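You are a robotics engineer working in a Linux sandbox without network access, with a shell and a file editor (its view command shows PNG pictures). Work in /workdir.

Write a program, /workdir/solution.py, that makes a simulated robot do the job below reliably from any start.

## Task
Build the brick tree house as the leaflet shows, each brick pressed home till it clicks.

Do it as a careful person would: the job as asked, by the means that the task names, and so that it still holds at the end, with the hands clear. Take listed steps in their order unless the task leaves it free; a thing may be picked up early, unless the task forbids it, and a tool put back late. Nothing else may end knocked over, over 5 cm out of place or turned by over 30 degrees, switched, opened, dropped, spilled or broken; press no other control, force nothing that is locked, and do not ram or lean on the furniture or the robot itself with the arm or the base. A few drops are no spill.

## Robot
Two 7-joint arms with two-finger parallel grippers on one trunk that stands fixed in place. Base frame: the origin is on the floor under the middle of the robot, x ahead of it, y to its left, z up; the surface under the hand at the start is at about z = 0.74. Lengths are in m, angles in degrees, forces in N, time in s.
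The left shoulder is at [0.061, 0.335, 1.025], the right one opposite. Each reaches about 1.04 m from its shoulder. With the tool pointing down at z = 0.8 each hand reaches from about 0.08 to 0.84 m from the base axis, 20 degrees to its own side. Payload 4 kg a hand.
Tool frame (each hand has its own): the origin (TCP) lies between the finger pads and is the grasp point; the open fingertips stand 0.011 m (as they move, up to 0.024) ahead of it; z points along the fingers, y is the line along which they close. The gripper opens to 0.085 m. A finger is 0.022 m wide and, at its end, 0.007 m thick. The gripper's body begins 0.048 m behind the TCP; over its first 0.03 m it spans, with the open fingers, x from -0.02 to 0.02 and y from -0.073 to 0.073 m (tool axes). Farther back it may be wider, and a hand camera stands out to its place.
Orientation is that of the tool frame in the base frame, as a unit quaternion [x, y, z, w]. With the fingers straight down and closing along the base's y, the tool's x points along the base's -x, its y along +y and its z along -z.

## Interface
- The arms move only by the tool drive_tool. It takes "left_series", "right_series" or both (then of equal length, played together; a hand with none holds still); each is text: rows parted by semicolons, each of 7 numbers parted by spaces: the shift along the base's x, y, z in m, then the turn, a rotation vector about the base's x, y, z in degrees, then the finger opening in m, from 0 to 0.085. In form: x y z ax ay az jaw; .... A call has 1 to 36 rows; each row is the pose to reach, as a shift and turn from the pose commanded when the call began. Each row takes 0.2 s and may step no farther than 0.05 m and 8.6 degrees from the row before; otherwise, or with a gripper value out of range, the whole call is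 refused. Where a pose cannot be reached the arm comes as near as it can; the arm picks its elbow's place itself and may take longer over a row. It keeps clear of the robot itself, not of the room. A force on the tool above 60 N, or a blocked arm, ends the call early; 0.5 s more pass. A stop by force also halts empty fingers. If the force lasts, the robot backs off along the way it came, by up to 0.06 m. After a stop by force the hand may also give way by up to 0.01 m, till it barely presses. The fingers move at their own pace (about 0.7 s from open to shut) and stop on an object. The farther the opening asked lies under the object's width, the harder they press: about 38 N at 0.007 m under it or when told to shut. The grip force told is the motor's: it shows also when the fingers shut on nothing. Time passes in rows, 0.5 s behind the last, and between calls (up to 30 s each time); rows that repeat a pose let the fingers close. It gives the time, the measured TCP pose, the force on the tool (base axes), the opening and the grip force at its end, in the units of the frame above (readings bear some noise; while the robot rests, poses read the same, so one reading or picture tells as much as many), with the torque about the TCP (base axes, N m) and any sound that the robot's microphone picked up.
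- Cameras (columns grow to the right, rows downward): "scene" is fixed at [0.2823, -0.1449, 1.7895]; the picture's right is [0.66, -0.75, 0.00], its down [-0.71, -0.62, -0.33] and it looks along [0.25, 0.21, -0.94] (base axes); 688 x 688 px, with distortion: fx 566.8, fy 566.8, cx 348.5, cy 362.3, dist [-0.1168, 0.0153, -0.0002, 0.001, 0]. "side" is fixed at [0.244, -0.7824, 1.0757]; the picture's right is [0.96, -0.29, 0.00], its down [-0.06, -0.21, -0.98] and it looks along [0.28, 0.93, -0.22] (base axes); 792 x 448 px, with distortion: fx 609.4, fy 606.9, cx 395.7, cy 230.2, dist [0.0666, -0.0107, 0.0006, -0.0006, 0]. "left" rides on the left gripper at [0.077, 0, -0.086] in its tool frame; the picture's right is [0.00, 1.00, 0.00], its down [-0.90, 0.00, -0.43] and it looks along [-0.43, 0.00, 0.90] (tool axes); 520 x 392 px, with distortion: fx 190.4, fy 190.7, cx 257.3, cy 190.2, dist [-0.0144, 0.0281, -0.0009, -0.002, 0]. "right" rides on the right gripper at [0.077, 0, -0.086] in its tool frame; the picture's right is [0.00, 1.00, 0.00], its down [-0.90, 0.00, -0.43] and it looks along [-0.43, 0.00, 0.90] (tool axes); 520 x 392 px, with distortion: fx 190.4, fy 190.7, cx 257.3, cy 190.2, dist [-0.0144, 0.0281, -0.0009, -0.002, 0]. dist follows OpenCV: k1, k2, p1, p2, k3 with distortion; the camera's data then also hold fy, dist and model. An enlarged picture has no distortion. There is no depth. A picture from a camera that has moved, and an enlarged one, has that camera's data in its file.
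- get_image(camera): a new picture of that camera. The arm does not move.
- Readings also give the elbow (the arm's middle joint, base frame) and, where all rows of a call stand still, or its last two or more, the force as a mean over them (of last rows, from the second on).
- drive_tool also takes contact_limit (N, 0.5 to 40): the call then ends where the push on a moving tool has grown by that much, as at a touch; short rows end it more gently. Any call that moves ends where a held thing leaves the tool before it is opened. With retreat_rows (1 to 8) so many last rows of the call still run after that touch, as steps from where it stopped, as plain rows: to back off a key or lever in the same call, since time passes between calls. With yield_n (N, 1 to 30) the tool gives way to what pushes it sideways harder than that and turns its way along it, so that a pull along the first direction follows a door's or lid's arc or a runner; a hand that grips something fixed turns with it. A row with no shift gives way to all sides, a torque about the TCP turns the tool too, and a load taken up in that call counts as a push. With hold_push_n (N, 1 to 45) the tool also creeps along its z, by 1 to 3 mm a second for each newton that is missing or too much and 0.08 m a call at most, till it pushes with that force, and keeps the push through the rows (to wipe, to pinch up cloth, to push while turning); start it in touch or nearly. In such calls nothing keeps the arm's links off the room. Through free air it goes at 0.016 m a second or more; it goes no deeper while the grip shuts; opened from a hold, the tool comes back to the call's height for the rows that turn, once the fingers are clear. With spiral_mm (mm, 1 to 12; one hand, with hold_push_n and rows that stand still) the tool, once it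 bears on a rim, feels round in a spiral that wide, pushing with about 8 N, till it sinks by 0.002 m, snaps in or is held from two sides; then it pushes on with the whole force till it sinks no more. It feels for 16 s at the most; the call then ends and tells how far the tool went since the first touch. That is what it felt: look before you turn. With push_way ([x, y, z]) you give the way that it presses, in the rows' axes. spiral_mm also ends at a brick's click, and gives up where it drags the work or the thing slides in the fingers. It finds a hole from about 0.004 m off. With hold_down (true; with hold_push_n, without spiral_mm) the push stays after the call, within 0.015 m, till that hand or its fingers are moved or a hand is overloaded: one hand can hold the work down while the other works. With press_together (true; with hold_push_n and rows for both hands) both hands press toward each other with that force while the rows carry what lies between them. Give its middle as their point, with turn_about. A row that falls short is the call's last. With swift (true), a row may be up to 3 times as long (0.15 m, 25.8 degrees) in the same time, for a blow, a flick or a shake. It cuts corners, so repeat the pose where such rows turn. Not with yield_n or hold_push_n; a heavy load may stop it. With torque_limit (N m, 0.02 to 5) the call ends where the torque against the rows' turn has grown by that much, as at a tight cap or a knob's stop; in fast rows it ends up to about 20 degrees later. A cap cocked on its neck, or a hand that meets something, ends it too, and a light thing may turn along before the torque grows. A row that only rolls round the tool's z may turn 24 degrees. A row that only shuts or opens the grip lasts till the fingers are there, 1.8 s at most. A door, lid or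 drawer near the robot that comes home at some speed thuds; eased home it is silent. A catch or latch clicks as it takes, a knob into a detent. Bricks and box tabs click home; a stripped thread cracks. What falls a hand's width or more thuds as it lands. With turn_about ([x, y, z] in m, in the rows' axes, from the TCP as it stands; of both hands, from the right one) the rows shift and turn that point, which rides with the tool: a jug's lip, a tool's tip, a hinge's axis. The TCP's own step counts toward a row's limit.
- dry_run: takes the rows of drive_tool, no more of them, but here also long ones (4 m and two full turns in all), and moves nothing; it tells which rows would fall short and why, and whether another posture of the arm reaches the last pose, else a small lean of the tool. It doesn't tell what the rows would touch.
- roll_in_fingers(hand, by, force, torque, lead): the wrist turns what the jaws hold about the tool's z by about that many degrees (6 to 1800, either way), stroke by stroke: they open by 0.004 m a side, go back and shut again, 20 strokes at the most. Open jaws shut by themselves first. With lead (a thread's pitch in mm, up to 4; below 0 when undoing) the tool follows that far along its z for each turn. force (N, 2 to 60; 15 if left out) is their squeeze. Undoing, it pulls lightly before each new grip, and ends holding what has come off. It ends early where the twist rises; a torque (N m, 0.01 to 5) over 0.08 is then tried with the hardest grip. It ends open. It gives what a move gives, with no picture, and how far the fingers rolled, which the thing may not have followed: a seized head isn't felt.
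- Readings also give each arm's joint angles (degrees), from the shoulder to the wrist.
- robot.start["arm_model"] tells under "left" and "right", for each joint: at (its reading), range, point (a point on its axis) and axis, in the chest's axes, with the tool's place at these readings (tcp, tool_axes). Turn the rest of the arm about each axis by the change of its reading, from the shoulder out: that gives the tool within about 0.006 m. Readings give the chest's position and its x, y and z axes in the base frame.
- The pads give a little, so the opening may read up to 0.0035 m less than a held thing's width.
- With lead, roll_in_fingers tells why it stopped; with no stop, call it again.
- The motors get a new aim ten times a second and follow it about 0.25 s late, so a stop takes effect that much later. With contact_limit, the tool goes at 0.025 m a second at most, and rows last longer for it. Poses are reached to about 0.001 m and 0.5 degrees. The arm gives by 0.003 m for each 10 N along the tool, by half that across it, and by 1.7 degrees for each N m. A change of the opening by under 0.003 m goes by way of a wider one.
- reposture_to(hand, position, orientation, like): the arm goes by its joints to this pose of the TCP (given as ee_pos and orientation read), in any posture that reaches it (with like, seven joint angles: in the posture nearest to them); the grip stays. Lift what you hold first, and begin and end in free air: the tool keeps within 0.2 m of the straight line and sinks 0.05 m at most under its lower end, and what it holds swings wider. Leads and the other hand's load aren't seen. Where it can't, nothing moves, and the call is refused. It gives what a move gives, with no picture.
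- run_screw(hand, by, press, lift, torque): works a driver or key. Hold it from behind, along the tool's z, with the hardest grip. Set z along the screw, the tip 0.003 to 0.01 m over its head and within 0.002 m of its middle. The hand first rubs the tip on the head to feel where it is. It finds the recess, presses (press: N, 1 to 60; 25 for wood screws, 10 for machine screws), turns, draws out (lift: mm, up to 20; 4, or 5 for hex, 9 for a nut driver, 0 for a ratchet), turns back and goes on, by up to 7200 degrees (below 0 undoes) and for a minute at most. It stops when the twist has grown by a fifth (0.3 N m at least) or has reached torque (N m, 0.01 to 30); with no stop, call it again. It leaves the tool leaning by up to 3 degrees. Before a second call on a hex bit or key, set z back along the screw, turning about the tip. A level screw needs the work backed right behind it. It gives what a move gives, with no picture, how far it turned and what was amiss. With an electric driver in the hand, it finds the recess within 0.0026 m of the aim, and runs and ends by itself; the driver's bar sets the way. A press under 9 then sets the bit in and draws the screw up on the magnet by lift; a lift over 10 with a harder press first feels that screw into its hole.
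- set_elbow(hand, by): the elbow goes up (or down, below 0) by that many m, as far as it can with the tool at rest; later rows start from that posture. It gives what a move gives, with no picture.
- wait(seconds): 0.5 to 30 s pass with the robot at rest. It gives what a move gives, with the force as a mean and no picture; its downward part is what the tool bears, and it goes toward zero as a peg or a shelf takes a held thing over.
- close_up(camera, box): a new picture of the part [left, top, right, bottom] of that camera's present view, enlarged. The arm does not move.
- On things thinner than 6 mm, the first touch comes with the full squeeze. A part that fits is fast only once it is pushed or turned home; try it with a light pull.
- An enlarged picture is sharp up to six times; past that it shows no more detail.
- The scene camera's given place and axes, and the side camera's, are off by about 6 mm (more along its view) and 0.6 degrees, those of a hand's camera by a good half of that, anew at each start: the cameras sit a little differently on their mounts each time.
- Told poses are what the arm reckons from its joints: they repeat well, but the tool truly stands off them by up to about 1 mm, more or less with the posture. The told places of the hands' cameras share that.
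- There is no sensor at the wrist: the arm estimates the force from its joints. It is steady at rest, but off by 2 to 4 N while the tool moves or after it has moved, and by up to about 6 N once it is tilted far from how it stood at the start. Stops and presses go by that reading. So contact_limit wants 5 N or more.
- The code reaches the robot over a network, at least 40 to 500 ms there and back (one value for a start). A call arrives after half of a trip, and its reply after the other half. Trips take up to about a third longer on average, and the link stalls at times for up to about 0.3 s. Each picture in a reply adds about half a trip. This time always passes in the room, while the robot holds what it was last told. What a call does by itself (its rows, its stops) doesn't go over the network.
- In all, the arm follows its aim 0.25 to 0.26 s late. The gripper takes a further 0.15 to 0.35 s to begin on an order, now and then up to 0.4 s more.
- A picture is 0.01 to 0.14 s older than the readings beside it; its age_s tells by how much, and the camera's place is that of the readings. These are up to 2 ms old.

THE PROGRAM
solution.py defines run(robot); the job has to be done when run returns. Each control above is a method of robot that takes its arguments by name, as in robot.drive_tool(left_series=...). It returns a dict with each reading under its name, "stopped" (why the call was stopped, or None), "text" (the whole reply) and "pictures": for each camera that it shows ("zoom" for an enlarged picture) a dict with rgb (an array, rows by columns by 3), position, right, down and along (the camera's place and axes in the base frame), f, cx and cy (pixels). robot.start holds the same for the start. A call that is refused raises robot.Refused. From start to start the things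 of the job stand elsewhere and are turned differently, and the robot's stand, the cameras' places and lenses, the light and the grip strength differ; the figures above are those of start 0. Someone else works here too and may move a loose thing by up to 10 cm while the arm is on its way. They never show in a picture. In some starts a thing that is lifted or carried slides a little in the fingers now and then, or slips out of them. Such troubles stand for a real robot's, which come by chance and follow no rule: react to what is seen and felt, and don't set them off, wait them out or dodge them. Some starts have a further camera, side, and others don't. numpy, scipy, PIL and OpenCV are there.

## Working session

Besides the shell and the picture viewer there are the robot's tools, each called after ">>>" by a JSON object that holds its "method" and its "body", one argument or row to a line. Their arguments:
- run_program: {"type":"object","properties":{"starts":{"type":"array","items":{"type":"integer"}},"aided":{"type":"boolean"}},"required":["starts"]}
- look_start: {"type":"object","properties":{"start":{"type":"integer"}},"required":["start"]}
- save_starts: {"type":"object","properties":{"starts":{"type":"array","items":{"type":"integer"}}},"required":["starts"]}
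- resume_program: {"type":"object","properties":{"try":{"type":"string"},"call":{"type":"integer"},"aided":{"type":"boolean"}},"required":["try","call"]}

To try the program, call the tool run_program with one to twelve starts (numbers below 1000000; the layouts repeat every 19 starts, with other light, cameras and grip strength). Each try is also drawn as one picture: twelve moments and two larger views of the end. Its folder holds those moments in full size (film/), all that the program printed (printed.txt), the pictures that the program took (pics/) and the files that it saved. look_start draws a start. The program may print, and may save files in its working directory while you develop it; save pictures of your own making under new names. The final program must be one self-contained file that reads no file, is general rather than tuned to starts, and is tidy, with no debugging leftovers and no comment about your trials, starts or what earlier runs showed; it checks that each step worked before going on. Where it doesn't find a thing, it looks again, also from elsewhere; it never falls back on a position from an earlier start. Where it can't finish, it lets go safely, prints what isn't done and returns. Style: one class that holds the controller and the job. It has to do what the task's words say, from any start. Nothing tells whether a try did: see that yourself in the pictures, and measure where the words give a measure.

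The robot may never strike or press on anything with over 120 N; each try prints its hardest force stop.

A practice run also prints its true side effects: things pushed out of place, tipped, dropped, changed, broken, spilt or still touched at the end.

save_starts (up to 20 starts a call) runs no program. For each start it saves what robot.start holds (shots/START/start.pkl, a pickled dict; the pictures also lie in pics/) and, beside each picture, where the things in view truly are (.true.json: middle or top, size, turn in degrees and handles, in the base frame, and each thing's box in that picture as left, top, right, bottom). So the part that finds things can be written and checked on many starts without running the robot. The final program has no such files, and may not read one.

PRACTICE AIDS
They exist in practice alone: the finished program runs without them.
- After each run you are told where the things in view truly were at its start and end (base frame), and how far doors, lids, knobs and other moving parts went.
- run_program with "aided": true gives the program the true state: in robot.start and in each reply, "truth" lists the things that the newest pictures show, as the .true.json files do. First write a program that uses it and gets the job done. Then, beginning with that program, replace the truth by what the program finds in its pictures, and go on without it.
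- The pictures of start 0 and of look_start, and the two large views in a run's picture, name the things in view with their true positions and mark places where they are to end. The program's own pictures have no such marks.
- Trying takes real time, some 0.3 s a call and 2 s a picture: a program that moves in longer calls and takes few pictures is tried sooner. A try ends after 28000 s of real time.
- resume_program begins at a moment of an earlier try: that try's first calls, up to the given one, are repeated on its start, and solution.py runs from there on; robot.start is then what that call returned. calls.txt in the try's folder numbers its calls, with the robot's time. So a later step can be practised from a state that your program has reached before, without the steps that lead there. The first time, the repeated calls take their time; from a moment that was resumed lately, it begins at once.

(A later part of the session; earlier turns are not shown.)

```bash
cd /workdir/w; sed -n 1,400p p5_job.py
```

```text
# ---------------------------------------------------------------- the controller and the job

HOVER = 0.030
LEAD_IN = 0.0033  # a part that has found its studs rests so far above its place till it is pressed
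MAX_TROUBLES = 8
SWERVE = 0.22  # an arm that presses down gives way outward by this share of what it gives upward
SEARCH_SPOTS = [(0.57, 0.01), (0.74, 0.01), (0.74, -0.24), (0.57, -0.24),
                (0.57, 0.26), (0.74, 0.26), (0.74, 0.51), (0.57, 0.51)]


class TreeHouseBuilder:
    """Drives the arms, keeps a map of the parts and builds the leaflet's model part by part.

    A step that goes wrong raises RuntimeError; the job then frees the hand and looks again.
    """

    def __init__(self, robot):
        self.robot, self.readings = robot, robot.start
        self.lens = {hand: robot.start["pictures"][hand] for hand in SIDES}
        self.mount = {hand: inverse(self.tool(hand)) @ camera_of(self.lens[hand]) for hand in SIDES}
        self.offset = {hand: np.zeros(3) for hand in SIDES}
        self.aim = {hand: self.tool(hand) for hand in SIDES}
        self.jaw = dict.fromkeys(SIDES, WIDE)
        self.hand = None
        self.goal = None
        self.avoid = []
        self.held = None
        self.board = None
        self.plate = None
        self.loose = []
        self.leads = []
        self.lane = np.zeros((0, 3))
        self.ready = False
        self.built = 0
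        self.clicks = 0
        self.overlooked = 0

    # ------------------------------------------------------------ moving

    def tool(self, hand):
        return pose(self.readings[f"{hand}_ee_pos"], Rotation.from_quat(self.readings[f"{hand}_orientation"]).as_matrix())

    def series(self, path):
        """Some poses of the working hand, as the argument of drive_tool or dry_run."""
        aim = self.aim[self.hand]
        rows = [(*(tool - aim)[:3, 3], *turn_of(tool @ inverse(aim)), self.jaw[self.hand]) for tool in path]
        return {f"{self.hand}_series": ";".join(" ".join(f"{value:.5f}" for value in row) for row in rows)}

    def drive(self, path, **options):
        """Send the working hand through some poses; gives the reason if it was stopped."""
        hand = self.hand
        for first in range(0, len(path), 22):
            rows = path[first:first + 22]
            self.readings = self.robot.drive_tool(**self.series(rows), **options)
            stopped = self.readings["stopped"]
            self.clicks += "click" in self.readings.get("heard", "")
            self.aim[hand] = self.tool(hand) if stopped else rows[-1]
            if self.held and abs(self.readings[f"{hand}_grip_width"] - self.held.width) > 0.004:
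                raise RuntimeError(f"the {self.held.kind} is not between the fingers")
            if stopped:
                return stopped
        return None

    def path_to(self, *goals, step=0.045):
        hand = self.hand
        return path_through(hand, [self.aim[hand], *goals], step, np.array(self.readings[f"{hand}_elbow"]))

    def move(self, *goals, step=0.045, **options):
        """Go through free air, and make up for it where the tool ends up off the last goal."""
        self.goal = goals[-1]
        for _ in range(3):
            stopped = self.drive(self.path_to(*goals, step=step) + [goals[-1]], **options)
            if stopped and "left the tool" in stopped:
                continue
            if stopped:
                raise RuntimeError(f"the {self.hand} hand met something")
            distance, angle = apart(self.tool(self.hand), goals[-1])
            if distance < 0.002 and angle < 1.2:
                return
            self.aim[self.hand], goals = self.tool(self.hand), goals[-1:]
        raise RuntimeError(f"the {self.hand} hand falls short")

    def set_jaw(self, opening):
        self.jaw[self.hand] = min(opening, WIDE)
        self.drive([self.aim[self.hand]])

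    def rise(self, height):
        self.move(drawn_in(self.hand, shifted(self.aim[self.hand], height * UP)), step=0.02)

    def room(self, tool, obstacles):
        """The least gap between the working hand with its load and the things round it."""
        opening = self.held.width if self.held else self.jaw[self.hand]
        room, corners = gap(hand_boxes(opening), tool, obstacles), apply(tool, hand_corners(opening))
        if self.held:
            solid, frame = shape(self.held.kind), tool @ inverse(self.held.tool)
            room, corners = min(room, gap(solid.box[None], frame, obstacles)), np.r_[corners, apply(frame, solid.body)]
        if self.board is None:
            return room
        return min(room, corners[:, 2].min() - BOARD - 0.01, 0.03 - intrusion(self.board, corners))

    def route(self, goal):
        """The way up, across and down to a pose, as low as the things on the way allow."""
        ends, obstacles, routes = (self.aim[self.hand], goal), self.obstacles(), []
        funnels = [(end, self.room(end, obstacles)) for end in ends]

        def spare(tool):
            wanted = min(room + np.dot(apart(tool, end), (0.4, 0.0005)) for end, room in funnels)
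            return self.room(tool, obstacles) - min(wanted, 0.022)

        for height in (0, *np.arange(BOARD + 0.08, BOARD + 0.27, 0.03)):
            goals = [drawn_in(self.hand, shifted(end, (height - end[2, 3]) * UP))
                     for end in ends if end[2, 3] < height] + [goal]
            routes.append((min(spare(tool) for tool in self.path_to(*goals, step=0.02)), goals))
            if routes[-1][0] > -0.002:
                break
        return max(routes, key=lambda route: round(route[0], 3))[1]

    def arrives(self, goals):
        """Whether the arm, as it stands, would get to the last of some poses."""
        path = self.path_to(*goals)
        path = path[::-1][::1 + len(path) // 37][::-1]
        return f" {len(path)} (row" not in self.robot.dry_run(**self.series(path))["text"]

    def unwind(self):
        """Lift the hand and take the arm to its rest by its joints, in a posture like its first."""
        hand, rest = self.hand, rest_pose(self.hand)
        self.drive(self.path_to(drawn_in(hand, shifted(self.aim[hand], (rest - self.aim[hand])[2, 3] * UP))))
        self.readings = self.robot.reposture_to(hand=hand, position=rest[:3, 3].tolist(),
                                                orientation=Rotation.from_matrix(rest[:3, :3]).as_quat().tolist(),
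                                                like=self.robot.start[f"{hand}_joint angles"])
        self.aim[hand] = self.tool(hand)

    def travel(self, goal):
        """Go to a pose round the things in the way."""
        self.goal, goals = goal, self.route(goal)
        if not self.arrives(goals):
            self.unwind()
            goals = self.route(goal)
            if not self.arrives(goals):
                raise RuntimeError(f"the {self.hand} hand wouldn't get there")
        self.move(*goals)

    def effort(self, hand, tool):
        """The cost of a tool pose: the arm's strain, and more where this step has been tried in vain."""
        return strain(hand, tool) + 2 * sum(side == hand and np.less(apart(tool, goal), (0.06, 25)).all()
                                            for side, goal in self.avoid)

    def park(self):
        """Take the working hand off to its own side."""
        if self.hand:
            self.travel(rest_pose(self.hand))
        self.hand = None

    def use(self, hand):
        if hand != self.hand:
            self.park()
            self.hand = hand

    # ------------------------------------------------------------ looking

    def structure(self):
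        if self.plate is None:
            return []
        return [placed(kind, self.plate.pose @ place) for kind, place in assembly(self.built)]

    def forget(self, part):
        self.loose = [other for other in self.loose if other is not part]

    def obstacles(self, but=None):
        return skin_of(self.structure() + [part for part in self.loose if part is not but])

    def picture(self, point, span):
        """An enlarged picture from the working hand that shows so many m round a point."""
        hand, lens = self.hand, self.lens[self.hand]
        local = apply(inverse(self.tool(hand) @ self.mount[hand]), point)
        size = np.array(lens["rgb"].shape[1::-1])
        half = size / 2 / np.clip(size[1] * local[2] / lens["f"] / span, 1.05, 6)
        middle = np.clip(lens["f"] * local[:2] / local[2] + (lens["cx"], lens["cy"]), half, size - half)
        reply = self.robot.close_up(camera=hand, box=np.r_[middle - half, middle + half].round(1).tolist())
        return make_view(reply["pictures"]["zoom"], self.offset[hand], self.tool(hand),
                         round(self.readings[f"{hand}_grip_width"], 3))

    def look_at(self, point, span, yaw=None, hand=None):
        """Bring a camera over a point, the higher the more it is to show, and take a picture."""
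        point = np.asarray(point, float)
        nearest = min(SIDES, key=lambda side: range_of(side, point) - 0.06 * (side == self.hand))
        self.use(self.hand if self.held else hand or nearest)
        if not self.held:
            self.jaw[self.hand] = WIDE
        yaw = posture(self.hand, self.aim[self.hand]).yaw if yaw is None else yaw
        obstacles = self.obstacles()
        for farther in (0, 0.04, 0.08):
            distance = span + farther
            for stance in stances(self.hand, point, yaw):
                tool = stance @ pose((0.06 - 0.3 * distance, 0, 0.086 - distance) if span < 0.2 else
                                     (-0.037, 0, 0.106 - distance))
                if self.effort(self.hand, tool) < 2 and self.room(tool, obstacles) > 0.02:
                    self.travel(tool)
                    return self.picture(point, span)
        raise RuntimeError("no camera gets near enough")

    def grounded(self, view, part):
        """Slide a part along the line of sight till it rests on the table or the board beneath it."""
        outline = apply(part.pose, shape(part.kind).outline)
        foot = centre_of(part) if lies_flat(part) else outline[outline[:, 2].argmin()]
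        drop = outline[:, 2].min() - ground_under(self.board, foot)
        if abs(drop) < 0.011 and not (self.plate and part.kind != "base plate" and over(foot, self.plate, 0.004)):
            ray = centre_of(part) - view.camera[:3, 3]
            part.pose = shifted(part.pose, -drop * ray / ray[2])
        return part

    def in_play(self, point):
        """Whether a part can lie there: on or near the board, but not on the leaflet that stands behind it."""
        x, y, _ = apply(inverse(self.board), point)
        return inside_board(self.board, point) > -0.12 and (y < -0.05 or x < BOARD_HALF[0] + 0.02)

    def absorb(self, view):
        """Bring the map of loose parts up to date with a picture; gives the parts seen whole in it."""
        structure = self.structure() + ([placed(self.held.kind, self.tool(self.hand) @ inverse(self.held.tool))]
                                        if self.held else [])
        blockers = solids_of(part for part in structure if part.kind != "base plate")
        found, patches = recognise(view, structure)
        for part in list(self.loose):
            others = blockers + solids_of(other for other in self.loose if other is not part)
            if share_seen(view, part.kind, part.pose, others) > 0.9:
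                found.append(levelled(view, sighting(view, part.kind, part.pose, others, 0.006), others))
                part.merit -= 0.05
                if part.merit < 0.4 or share_coloured(view, part) < 0.4:
                    self.forget(part)
        fresh = []
        for part in sorted(found, key=lambda part: -part.merit - (part.kind == "base plate")):
            rivals = fresh + [other for other in self.loose if other.kind != part.kind and other.merit > part.merit]
            afloat = lowest(part.kind, part.pose) > BOARD + 0.02
            if (part.merit > 0.5 + 0.12 * afloat and part.seen > 0.9 and self.in_play(centre_of(part))
                    and not any(same_place(part, other) for other in rivals)):
                fresh.append(self.grounded(view, part))
        self.loose = [part for part in self.loose if not any(same_place(part, other) for other in fresh)] + fresh
        for part in fresh:
            if part.kind == "base plate":
                self.forget(part)
                self.plate = self.plate or part
        if self.plate:
            self.loose = [part for part in self.loose if not over(centre_of(part), self.plate, 0.004)
                          or lowest(part.kind, part.pose) > centre_of(self.plate)[2]]
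        self.leads += [patch for patch in patches if 0.0003 < patch.area < 0.03 and self.in_play(patch.place)]
        return [part for part in self.loose if any(part is other for other in fresh)]

    def note_lost(self, kind, place):
        """Have the next search begin at the place where a part went missing."""
        self.leads.append(SimpleNamespace(colour=shape(kind).colour, area=np.inf, place=np.r_[place[:2], BOARD]))

    def missing(self):
        """The kinds of the parts still to be built in that the map doesn't hold."""
        wanted = Counter(kind for kind, *_ in LEAFLET[self.built:]) - Counter(part.kind for part in self.loose)
        return ["base plate"] * (self.plate is None) + list(wanted.elements())

    def survey(self):
        """Look over the whole work area, to find the board and the parts."""
        views = [self.look_at((*spot, BOARD), 0.32, 0, "left" if spot[1] > 0.1 else "right") for spot in SEARCH_SPOTS]
        strength, self.board = find_board(views)
        if strength < 30:
            raise RuntimeError("the building board is not in sight")
        for view in views:
            self.absorb(view)

    def take_stock(self):
        """Search while parts are missing: first where colour was seen, then all round from other sides."""
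        spots = [(apply(self.board, (x, y, 0)), yaw) for x, y, yaw in
                 product((-0.22, -0.04, 0.14), (-0.48, -0.24, 0, 0.24, 0.48), (100, -100))]
        origin, visited = self.tool(self.hand or "left")[:3, 3], []
        while len(self.missing()) > self.overlooked or self.stuck():
            colours = {shape(kind).colour for kind in self.missing()}
            leads = [lead for lead in self.leads if lead.colour in colours
                     and not any(length(lead.place - other) < 0.03 for other in visited)
                     and (lead.area == np.inf or not any(over(lead.place, part, 0.015) for part in self.loose))]
            if leads and len(visited) < 16:
                lead = max(leads, key=lambda lead: (inside_board(self.board, lead.place) > -0.04, lead.area))
                visited.append(lead.place)
                self.absorb(self.look_at(lead.place, 0.32 if lead.area > 0.005 else 0.19, 70 * (-1) ** len(visited)))
            elif spots:
                spots.sort(key=lambda spot: (spot[1], -length(spot[0] - origin)))
                spot, yaw = spots.pop()
                self.absorb(self.look_at(spot, 0.32, yaw))
            elif self.stuck():
                raise LookupError(f"not found: {', '.join(self.missing())}")
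            else:
                self.overlooked = len(self.missing())
        self.leads = []

    def stuck(self):
        return self.plate is None or not any(part.kind == LEAFLET[self.built][0] for part in self.loose)

    def inspect(self, part, hand, yaw):
        """Look closely at a part; gives it as it lies now, or None where it has gone."""
        before = None
        for turn in (0, 110, -110):
            span = 0.11 + 2 * shape(part.kind).half[0] * 0.75 + 0.03 * (turn != 0)
            fresh = self.absorb(self.look_at(centre_of(part), min(span, 0.199), yaw + turn, hand))
            near = [other for other in fresh if other.kind == part.kind and length(centre_of(other) - centre_of(part)) < 0.03]
            if near:
                part = max(near, key=lambda other: other.merit)
                confirmed = before is not None and angle_between(before[:3, 2], part.pose[:3, 2]) < 12
                if confirmed or part.merit > 0.6 and part.pose[2, 2] > 0.85:
                    return part
                before = part.pose
            elif not any(other is part for other in self.loose):
                break
        else:
            if before is not None:
                return part
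        self.forget(part)
        return self.note_lost(part.kind, centre_of(part))

    def calibrate(self, hand):
        """Measure how far a hand's camera sits off its told place, from three looks at one flat part."""
        flat = [part for part in self.loose if part.pose[2, 2] > 0.999 and inside_board(self.board, centre_of(part)) > 0.01]
        for part in sorted(flat, key=lambda part: abs(range_of(hand, centre_of(part)) - 0.52))[:3]:
            way = centre_of(part) - shoulder(hand)
            rows, seen = [np.c_[0.02 * np.eye(3), np.zeros((3, 2))]], [np.zeros(3)]
            for turn in (-110, 0, 110):
                view = self.look_at(centre_of(part), 0.16, np.degrees(np.arctan2(way[1], way[0])) + turn, hand)
                found = sighting(view, part.kind, part.pose, (), 0.014, (0.3, 0.3, 8))
                if found.merit > 0.5:
                    rows.append(np.c_[view.camera[:3, :3], -np.eye(3)[:, :2]])
                    seen.append((BOARD + shape(part.kind).half[2]) * UP - centre_of(found) + centre_of(part) * (1, 1, 0))
            rows, seen = np.concatenate(rows), np.concatenate(seen)
            solution = np.linalg.lstsq(rows, seen, rcond=None)[0]
            if len(seen) == 12 and np.abs(rows @ solution - seen).max() < 0.002:
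                self.offset[hand] = solution[:3]
                return

    def fit_plate(self, view, frame, blockers=()):
        """Fit the base plate with all that is built on it; one that lay flat is taken to stay so."""
        tilt = 0.3 if frame[2, 2] > 0.9995 else 3
        return max((fit(view, assembly(self.built), frame, (0.004, 0.004, 0.003, tilt, tilt, 3), COARSE + FINE[-2:],
                        [*blockers, *solids_of(self.loose)], search) for search in (0.0, 0.005)),
                   key=lambda found: found.score)

    def find_plate(self):
        """Look for the base plate round its last place, and measure it afresh."""
        point = centre_of(self.plate)
        for turn, span in ((0, 0.30), (90, 0.42), (-90, 0.30), (180, 0.42)):
            view = self.look_at(point, span, posture(self.hand or "left", self.aim[self.hand or "left"]).yaw + turn)
            found, patches = recognise(view, self.loose, ("green",))
            plates = [part for part in found if part.kind == "base plate"]
            fits = [(self.fit_plate(view, part.pose @ pose(turn=(0, 0, half))), part) for part in plates for half in (0, 180)]
            if fits:
                best, part = max(fits, key=lambda pair: pair[0].rim - apart(pair[0].pose, self.plate.pose)[1] / 9000)
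                point = centre_of(part)
                if best.rim > 0.5 and best.score > 0.5 and part.seen > 0.9:
                    self.plate = self.grounded(view, placed("base plate", best.pose))
                    self.loose = [part for part in self.loose
                                  if not any(same_place(part, other) for other in self.structure()[1:])]
                    return
            elif patches:
                point = max(patches, key=lambda patch: patch.area).place
        raise RuntimeError("the base plate is not in sight")

    # ------------------------------------------------------------ planning

    def fit_hand(self, hand, tool, width, obstacles):
        """The opening with which a hand fits round a part, and a cost; None where it doesn't fit."""
        cost = self.effort(hand, tool)
        if cost == np.inf:
            return None
        for play in (0.008, 0.004):
            opening = min(width + 2 * play, WIDE)
            corners = apply(tool, np.r_[hand_corners(width), hand_corners(opening)])
            room = min(gap(hand_boxes(jaw), tool, obstacles) for jaw in (width, opening))
            if room > 0.002 and (corners[:, 2] - ground_under(self.board, corners)).min() > 0.0004:
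                cost += 100 * intrusion(self.board, corners) + 0.003 / room + (play < 0.008)
                return SimpleNamespace(opening=opening, cost=cost)
        return None

    def seat_for(self, hand, step, grip, plate):
        """The easiest tool pose that puts a gripped part into its place in the model, with a cost."""
        found = []
        for turn in range(0, 360, shape(LEAFLET[step][0]).period):
            tool = plate @ slot(step) @ pose(turn=(0, 0, turn)) @ grip.tool
            if abs(tool[:3, 1] @ plate[:3, 1]) > 0.9:
                cost = max(self.effort(hand, tool), strain(hand, shifted(tool, HOVER * UP)))
                found.append(SimpleNamespace(tool=tool, cost=cost))
        return min((seat for seat in found if seat.cost < np.inf), key=lambda seat: seat.cost, default=None)

    def builders(self, plate, spare=0.0):
        """The hands that reach all of the model with the tool upright, were the base plate at this pose."""
        trunks = apply(plate, [slot(0)[:3, 3], slot(1)[:3, 3]])
        return [hand for hand in SIDES if np.all(np.abs(range_of(hand, trunks) - 0.525) < 0.15 - spare)]

    def borne(self, plate, spare=0.0):
        """Whether the base plate would lie firm under the pressing."""
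        strip = apply(plate, box_corners((-0.068 - spare, -0.028 - spare, 0), (0.068 + spare, 0.028 + spare, 0)))
        return bool(np.abs(strip[:, 2] - ground_under(self.board, strip)).max() < 0.004)

    def in_lane(self, shift):
        """The loose parts that the base plate would run into when shifted so."""
        way = np.linspace(0.015 * unit(shift), shift, 12) @ self.plate.pose[:3, :3]
        half = shape("base plate").half + (0.008, 0.008, 1)
```

```bash
cd /workdir/w; sed -n 401,810p p5_job.py
```

```text
        return [part for part in self.loose
                if (np.abs(apply(inverse(self.plate.pose), skin_of([part])[::5]) - way[:, None]) < half).all(2).any()]

    def plate_shift(self):
        """The shift that takes the base plate to a place fit to build on; None where it lies well."""
        frame = self.plate.pose
        if self.borne(frame) and self.builders(frame):
            return None
        yaw, options = np.degrees(np.arctan2(frame[1, 0], frame[0, 0])), []
        for x, y in product(np.arange(-0.15, 0.1, 0.015), np.arange(-0.36, 0.37, 0.02)):
            site = pose(apply(self.board, (x, y, 0)), (0, 0, yaw))
            hands, shift = self.builders(site, 0.025), (site - frame)[:3, 3] * (1, 1, 0)
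            if hands and self.borne(site, 0.022):
                options.append((length(shift) + 0.15 * (2 - len(hands)), shift))
        return cheapest(options, lambda shift: SimpleNamespace(shift=shift, cost=0.12 * len(self.in_lane(shift)))).shift

    def grip_cost(self, hand, part, grip):
        lean = angle_between(part.pose[:3, :3] @ grip.tool[:3, 2], -UP)
        return grip.cost + (lean / 30) ** 2 + 0.2 * (hand != self.hand) if lean < 61 else np.inf

    def plan_seating(self, part, obstacles=None):
        """The best way to take a part and put it straight into the model, or None."""
        built, obstacles = skin_of(self.structure()), self.obstacles(part) if obstacles is None else obstacles

        def complete(hand, grip):
            take = self.fit_hand(hand, part.pose @ grip.tool, grip.width, obstacles)
            seat = take and self.seat_for(hand, self.built, grip, self.plate.pose)
            if seat and gap(hand_boxes(grip.width), seat.tool, built) > 0.0015:
                return SimpleNamespace(part=part, hand=hand, grip=grip, opening=take.opening, put=None,
                                       cost=take.cost + seat.cost)
            return None

        options = [(self.grip_cost(hand, part, grip) + 30 * (1 + grip.tool[2, 2]), hand, grip)
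                   for hand in SIDES for grip in grips(part.kind) if grip.seats]
        return cheapest([option for option in options if option[0] < np.inf], complete)

    def free_sites(self, kind, start, hand, obstacles):
        """Clear places on the board that this hand and one that builds both reach, the best first."""
        sites = apply(self.board, [(x, y, 0) for x in np.arange(-0.14, 0.15, 0.02) for y in np.arange(-0.40, 0.41, 0.02)])
        room = KDTree(np.r_[obstacles, self.lane][:, :2]).query(sites[:, :2])[0]
        room = np.minimum(room, inside_board(self.board, sites) + 0.02) - length(shape(kind).half)
        builders = self.builders(self.plate.pose) or list(SIDES)
        reach = np.maximum(range_of(hand, sites), np.min([range_of(side, sites) for side in builders], 0))
        cost = 60 * (0.035 - room).clip(0) + 30 * (reach - 0.65).clip(0) + np.linalg.norm(sites - start, axis=1)
        return [sites[index] for index in cost.argsort()[:24:3] if room[index] > 0.004]

    def plan_putting(self, kind, hand, grip, resting, sites, obstacles, ready):
        """A pose at one of some sites to set a gripped part down in, resting in a given way; or None.

        With ready it must be possible to take the part from there straight into the model. A part
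        that lies on its side is easiest to tip up with its studs across the arm's way.
        """
        solid = shape(kind)
        resting = shifted(resting, -apply(resting, solid.centre) * (1, 1, 0) - lowest(kind, resting) * UP)
        tool = resting @ grip.tool
        if apply(tool, hand_corners(grip.width))[:, 2].min() < 0.0004:
            return None
        for rank, site in enumerate(sites):
            plans = []
            for yaw in range(0, 360, 20):
                frame = pose(site, (0, 0, yaw)) @ resting
                put = self.fit_hand(hand, frame @ grip.tool, grip.width, obstacles)
                if put:
                    endwise = abs(frame[:3, 2] @ unit((site - shoulder(hand)) * (1, 1, 0)) + 0.15)
                    turn = apart(frame @ grip.tool, self.aim[hand])[1]
                    plans.append(SimpleNamespace(pose=frame, opening=put.opening,
                                                 cost=put.cost + 2 * endwise + turn / 500 + 0.1 * rank))
            for plan in sorted(plans, key=lambda plan: plan.cost)[:4]:
                if not ready or self.plan_seating(placed(kind, plan.pose), obstacles):
                    return plan
        return None

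    def plan_moving(self, part, ready):
        """The best way to take a part and set it down elsewhere, turned toward upright; or None."""
        obstacles = self.obstacles(part)
        sites = {hand: self.free_sites(part.kind, centre_of(part), hand, obstacles) for hand in SIDES}

        def complete(hand, grip, resting, upright):
            take = self.fit_hand(hand, part.pose @ grip.tool, grip.width, obstacles)
            put = take and self.plan_putting(part.kind, hand, grip, resting, sites[hand], obstacles, ready and upright)
            return put and SimpleNamespace(part=part, hand=hand, grip=grip, opening=take.opening, put=put,
                                           cost=take.cost + put.cost)

        options = []
        for grip, (resting, regrasps) in product(grips(part.kind), restings(part.kind)):
            across, ahead = resting[2, :3] @ grip.tool[:3, 1:3]
            if abs(across) < 0.1 and ahead < -0.49:
                lean = np.degrees(np.arccos(-ahead.clip(-1, 1)))
                options += [(self.grip_cost(hand, part, grip) + (lean / 30) ** 2 + 20 * regrasps,
                             hand, grip, resting, regrasps == 0) for hand in SIDES]
        return cheapest([option for option in options if option[0] < np.inf], complete)

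    def plan_using(self, part):
        return self.plan_seating(part) or self.plan_moving(part, True)

    def plan_clearing(self, part):
        return self.plan_moving(part, False)

    def plan_dragging(self, part, shift):
        """A hand and its pose with the shut fingertips on a part, from which it can slide the part so."""
        solid, upward = shape(part.kind), np.abs(part.pose[2, :3]).argmax() == np.arange(3)
        half = np.diff(solid.box, axis=0)[0] / 2
        local = solid.skin - solid.box.mean(0)
        top = (local @ (upward * np.sign(part.pose[2, :3])) > half @ upward - 1e-6)
        spots = skin_of([part])[top & (upward | (np.abs(local) < np.maximum(half - 0.009, 0.004))).all(1)]
        cost = np.linalg.norm(spots - centre_of(part), axis=1) + 10 * (0.02 - inside_board(self.board, spots)).clip(0)
        others = self.structure()[1:] if part is self.plate else self.structure()
        obstacles = skin_of(others + [other for other in self.loose if other is not part])
        for spot in spots[cost.argsort()[::12]]:
            for hand in sorted(SIDES, key=lambda side: max(range_of(side, np.array([spot, spot + shift])))):
                for stance in stances(hand, spot, 0):
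                    tools = [shifted(stance @ pose((0, 0, -fingertip(0))), share * shift) for share in (0, 0.5, 1)]
                    if all(self.effort(hand, shifted(tool, lift * UP)) < 1 for tool in tools for lift in (0, 0.03)) and all(
                            gap(hand_boxes(0), tool, obstacles) > 0.004
                            and intrusion(self.board, apply(tool, hand_corners(0))) < 0.005 for tool in tools):
                        return hand, tools[0]
        raise RuntimeError(f"no hand gets at the {part.kind}")

    # ------------------------------------------------------------ handling

    def take(self, plan):
        """Grip a part as planned and lift it."""
        self.use(plan.hand)
        tool = plan.part.pose @ plan.grip.tool
        self.jaw[self.hand] = plan.opening
        self.travel(drawn_in(self.hand, tool @ pose((0, 0, -0.035))))
        if abs(self.readings[f"{self.hand}_grip_width"] - plan.opening) > 0.003:
            self.set_jaw(plan.opening)
        self.move(tool, contact_limit=8)
        self.forget(plan.part)
        self.held = SimpleNamespace(kind=plan.part.kind, tool=plan.grip.tool, width=plan.grip.width)
        self.set_jaw(plan.grip.width - 0.009)
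        self.rise(0.035)

    def release(self, opening):
        self.held = None
        self.set_jaw(opening)
        self.rise(0.035)

    def set_down(self, put):
        """Lower the held part onto the board and let go of it."""
        tool = put.pose @ self.held.tool
        self.travel(drawn_in(self.hand, shifted(tool, 0.03 * UP)))
        self.drive(self.path_to(tool, step=0.004), contact_limit=7)
        self.loose.append(placed(self.held.kind, put.pose))
        if put.pose[2, 2] < 0.9:
            self.avoid.append((self.hand, tool))
        self.release(put.opening)

    def drag(self, part, shift):
        """Press on a part with the shut fingers and slide it."""
        hand, tool = self.plan_dragging(part, shift)
        self.use(hand)
        self.jaw[hand] = 0
        self.travel(shifted(tool, 0.025 * UP))
        self.set_jaw(0)
        if self.drive(self.path_to(shifted(tool, -0.016 * UP), step=0.003), contact_limit=6):
            self.drive([self.aim[hand]] * 8 + self.path_to(shifted(self.aim[hand], shift), step=0.01),
                       hold_push_n=8, push_way=[0, 0, -1])
            self.aim[hand] = self.tool(hand)
            part.pose = shifted(part.pose, (self.aim[hand] - tool)[:3, 3] * (1, 1, 0))
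        self.rise(0.04)

    def fit_held(self, view):
        """Measure how the held part sits between the fingers; it may have slid or tipped there."""
        held, tool = self.held, self.tool(self.hand)
        axes = np.abs(held.tool[:3, :3])
        slack = (*axes @ (0.005, 0.002, 0.005), *axes @ (1, 8, 1))
        guesses = [(0, 0, 0.0), (0, 0, 0.003), (0.005, 0, 0.006), (-0.005, 0, 0.006), (0, 12, 0.007), (0, -12, 0.007)]
        best = max((fit(view, [(held.kind, np.eye(4))], tool @ pose((0, 0, slid), (0, pitch, 0)) @ inverse(held.tool),
                        slack, COARSE + FINE[-2:], solids_of(self.structure()), search) for slid, pitch, search in guesses),
                   key=lambda found: found.score - 10 * apart(found.pose, tool @ inverse(held.tool))[0])
        if best.score < 0.45:
            raise RuntimeError(f"the held {held.kind} can't be made out")
        held.tool = inverse(best.pose) @ tool
        return placed(held.kind, best.pose)

    def gauge(self):
        """Measure the held part and the model in one picture; None where the model can't be made out.

        Gives the move that takes the part into its place, and how far it is beside and above its studs.
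        """
        solid = shape(self.held.kind)
        view = self.picture(apply(self.tool(self.hand), (0.01, 0, 0.035)), 0.10 + solid.half[0])
        held = self.fit_held(view)
        plate = self.fit_plate(view, self.plate.pose, solids_of([held]))
        if min(plate.rim, plate.score) < 0.45:
            return None
        self.plate.pose = plate.pose
        places = [plate.pose @ slot(self.built) @ pose(turn=(0, 0, turn)) for turn in range(0, 360, solid.period)]
        way = min(places, key=lambda place: apart(place, held.pose)[1]) @ inverse(held.pose)
        studs = apply(plate.pose, studs_under(self.built))
        gaps = (apply(inverse(way), studs) - studs) @ plate.pose[:3, :3]
        return SimpleNamespace(way=way, beside=np.linalg.norm(gaps[:, :2], axis=1).max(), above=gaps[:, 2])

    def align(self):
        """Hover over the held part's place till it is measured from there; gives the aim that seats it."""
        for _ in range(6):
            seat = self.seat_for(self.hand, self.built, self.held, self.plate.pose)
            if not seat or gap(hand_boxes(self.held.width), seat.tool, skin_of(self.structure())) < 0.0003:
                raise RuntimeError(f"the {self.held.kind} has to be gripped anew")
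            self.travel(shifted(seat.tool, HOVER * UP))
            found = self.gauge()
            if not found:
                self.find_plate()
            elif found.beside < 0.005 and length(turn_of(found.way)) < 3:
                return found.way @ self.aim[self.hand]
        raise RuntimeError(f"the {self.held.kind} can't be lined up")

    def bearing_down(self, seat, depth):
        """The aim that bears straight down on the studs, by so much past their tops."""
        outward = unit((seat[:3, 3] - shoulder(self.hand)) * (1, 1, 0))
        return shifted(seat, (STUD_HEIGHT - depth) * UP - SWERVE * max(depth, 0) * outward)

    def engage(self, seat):
        """Rest the held part lightly on its studs and shift it till it is in line; gives its aim then, or None.

        It comes down a little to the side on which no part of its layer stands yet.
        """
        hand, aside = self.hand, 0.002 * self.plate.pose[:3, 0]
        if self.drive(self.path_to(shifted(seat, aside + 0.025 * UP), shifted(seat, aside + 0.008 * UP), step=0.005),
                      contact_limit=8):
            return None
        for tries_left in (3, 2, 1, 0):
            self.drive(self.path_to(self.bearing_down(seat, -0.002))
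                       + [self.bearing_down(seat, depth) for depth in (-0.002, -0.001, 0, 0.001, 0.002, 0.003)])
            height, found = self.tool(hand)[2, 3], self.gauge()
            resting = height > self.aim[hand][2, 3] + 0.0007
            if not found or found.beside > 0.005 or length(turn_of(found.way)) > 5:
                return seat if resting and not found else None
            above = np.clip(found.above.mean(), LEAD_IN, STUD_HEIGHT if resting else 0.008)
            allowed = 0.002 if not tries_left else 0.001 if found.above.max() < LEAD_IN else 0.0006
            if resting and found.beside < allowed:
                return pose((*seat[:2, 3], height - above), seat[:3, :3])
            self.drive([shifted(self.aim[hand], (height + 0.003 - self.aim[hand][2, 3]) * UP)])
            seat = found.way @ seat
            seat[2, 3] = height - above
        return None

    def press(self, seat):
        """Bear down ever harder, with the tool kept level, till a click, a slip or ample force; then ease off."""
        hand, clicks, level, aim = self.hand, self.clicks, self.tool(self.hand), seat
        for depth in np.arange(0.007, 0.05, 0.004):
            aim = pose(seat[:3, 3], (level @ inverse(self.tool(hand)) @ aim)[:3, :3])
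            stopped = self.drive(self.path_to(self.bearing_down(aim, depth), step=0.002))
            sunk = (seat - self.tool(hand))[2, 3]
            if stopped or self.clicks > clicks or sunk > 0.004 or self.readings[f"{hand}_force"][2] > 40:
                break
        self.drive(self.path_to(shifted(seat, -(sunk + 0.002) * UP), step=0.008))
        return sunk

    def tamp(self):
        """Press the part of the present step home from above, with the shut fingers."""
        solid = shape(LEAFLET[self.built][0])
        top = apply(self.plate.pose @ slot(self.built), (*solid.studs.mean(0) / 2, solid.height + STUD_HEIGHT))
        tools = (stance @ pose((0, 0, -fingertip(0)))
                 for stance in stances(self.hand, top, posture(self.hand, self.aim[self.hand]).yaw))
        seat = next(tool for tool in tools if strain(self.hand, shifted(tool, 0.02 * UP)) < np.inf)
        self.set_jaw(0)
        self.travel(shifted(seat, 0.02 * UP))
        self.drive(self.path_to(self.bearing_down(seat, 0.002), step=0.003))
        self.press(seat)
        self.rise(0.035)

    def proud(self):
        """Look how far the part of the present step stands above its place; None where it isn't seen there."""
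        kind, place = LEAFLET[self.built][0], slot(self.built)
        for turn in (0, 120, -120):
            part = placed(kind, self.plate.pose @ place)
            self.loose.append(part)
            try:
                view = self.look_at(centre_of(part), 0.13 + shape(kind).half[0],
                                    posture(self.hand, self.aim[self.hand]).yaw + turn, self.hand)
                plate = self.fit_plate(view, self.plate.pose)
            finally:
                self.forget(part)
            home = plate.pose @ place
            found = max((fit(view, [(kind, np.eye(4))], shifted(home, height * UP), (0.004, 0.004, 0.004, 3, 3, 3),
                             COARSE[2:] + FINE[-2:], solids_of(self.structure())) for height in (0, 0.0035)),
                        key=lambda found: found.score)
            *beside, height = (inverse(home) @ found.pose)[:3, 3]
            if min(found.score, plate.score, plate.rim) > 0.45 and length(beside) < 0.002:
                self.plate.pose = plate.pose
                return height
        return None

    def seat(self):
        """Put the held part into the model. Once pressed it is never lifted, for the model would come along."""
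        kind, clicks = self.held.kind, self.clicks
        for _ in range(3):
            seat = self.engage(self.align())
            if seat is not None or self.clicks > clicks:
                break
            self.rise(HOVER)
        else:
            raise RuntimeError(f"the {kind} doesn't find its studs")
        if self.clicks == clicks and self.press(seat) < -0.002:
            self.drive([self.aim[self.hand]] * 2, hold_push_n=28, spiral_mm=2, push_way=[0, 0, -1])
            self.aim[self.hand] = self.tool(self.hand)
        self.release(self.held.width + 0.014)
        for tamps_left in (2, 1, 0):
            height, clicked = self.proud(), self.clicks > clicks
            flush = height is not None and height < (0.0027 if clicked else 0.0018)
            if clicked and (flush or height is None) or not tamps_left and (clicked or flush):
                self.built += 1
                return
            if height is None or not tamps_left:
                self.loose.append(placed(kind, shifted(self.plate.pose @ slot(self.built), STUD_HEIGHT * UP)))
                raise RuntimeError(f"the {kind} doesn't stand in its place")
            self.tamp()

    def free_hand(self):
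        """Set down what the working hand holds, or note where it was lost, and lift the hand clear."""
        if self.held and self.readings[f"{self.hand}_grip_width"] > self.jaw[self.hand] + 0.003:
            self.held.width = self.readings[f"{self.hand}_grip_width"]
            self.rise(0.035)
            obstacles = self.obstacles()
            sites = self.free_sites(self.held.kind, self.aim[self.hand][:3, 3], self.hand, obstacles)
            for resting, _ in restings(self.held.kind):
                put = self.plan_putting(self.held.kind, self.hand, self.held, resting, sites, obstacles, False)
                if put:
                    return self.set_down(put)
        if self.held:
            self.note_lost(self.held.kind, self.aim[self.hand][:3, 3])
        return self.release(self.held.width + 0.016 if self.held else self.jaw[self.hand])

    # ------------------------------------------------------------ the job

    def advance(self):
        """Do the next thing: clear the base plate's way, slide it, bring a part to hand or build it in."""
        self.take_stock()
        shift, kind = self.plate_shift(), LEAFLET[self.built][0]
        strays = [part for part in self.loose if over(centre_of(part), self.plate, 0.004)]
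        self.lane = np.zeros((0, 3))
        if shift is not None:
            strays += self.in_lane(shift)
            self.lane = np.concatenate([skin_of([self.plate]) + step for step in np.linspace(0, shift, 5)])
            if not strays:
                self.drag(self.plate, shift)
                return self.find_plate()
        parts = strays or [part for part in self.loose if part.kind == kind]
        planner = self.plan_using if shift is None and all(part.kind == kind for part in parts) else self.plan_clearing
        plans = [self.plan_seating(part) for part in parts if planner == self.plan_using]
        plans = list(filter(None, plans)) or list(islice(filter(None, map(planner, parts)), 1))
        plan = min(plans, key=lambda plan: plan.cost, default=None)
        part = plan.part if plan else parts[0]
        hand = plan.hand if plan else min(SIDES, key=lambda side: range_of(side, centre_of(part)))
        part = self.inspect(part, hand, posture(hand, part.pose @ plan.grip.tool).yaw if plan else 0)
        plan = part and planner(part)
        if plan:
            self.take(plan)
            return self.set_down(plan.put) if plan.put else self.seat()
        if part:
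            site = self.free_sites(part.kind, centre_of(part), hand, self.obstacles(part))[0]
            self.drag(part, (site - centre_of(part)) * (1, 1, 0))
        return None

    def persist(self, action, done):
        """Repeat an action till something is done; after a trouble, first free the hand."""
        troubles, shaken = 0, False
        for _ in range(30):
            try:
                if shaken and self.hand:
                    self.free_hand()
                shaken = False
                action()
            except (RuntimeError, self.robot.Refused) as trouble:
                print(f"Trying again: {trouble}.")
                self.avoid.append((self.hand, self.goal))
                troubles, shaken = troubles + 1, True
            if done() or troubles > MAX_TROUBLES:
                break
        self.avoid = []
        if not done():
            raise LookupError("the next step won't succeed")

    def prepare(self):
        for hand in SIDES:
            self.use(hand)
        self.survey()
        for hand in SIDES:
            self.calibrate(hand)
        self.take_stock()
        self.find_plate()
        self.ready = True

    def build(self):
        self.persist(self.prepare, lambda: self.ready)
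        for step in range(len(LEAFLET)):
            self.persist(self.advance, lambda: self.built > step)

    def run(self):
        try:
            self.build()
            print("The tree house is built: every part clicked home and was seen in its place.")
        except (RuntimeError, LookupError, self.robot.Refused) as trouble:
            print(f"Stopped: {trouble}. Not built in: {', '.join(kind for kind, *_ in LEAFLET[self.built:])}.")
            with suppress(RuntimeError, self.robot.Refused):
                self.free_hand()
        with suppress(RuntimeError, self.robot.Refused):
            self.park()


def run(robot):
    TreeHouseBuilder(robot).run()
```

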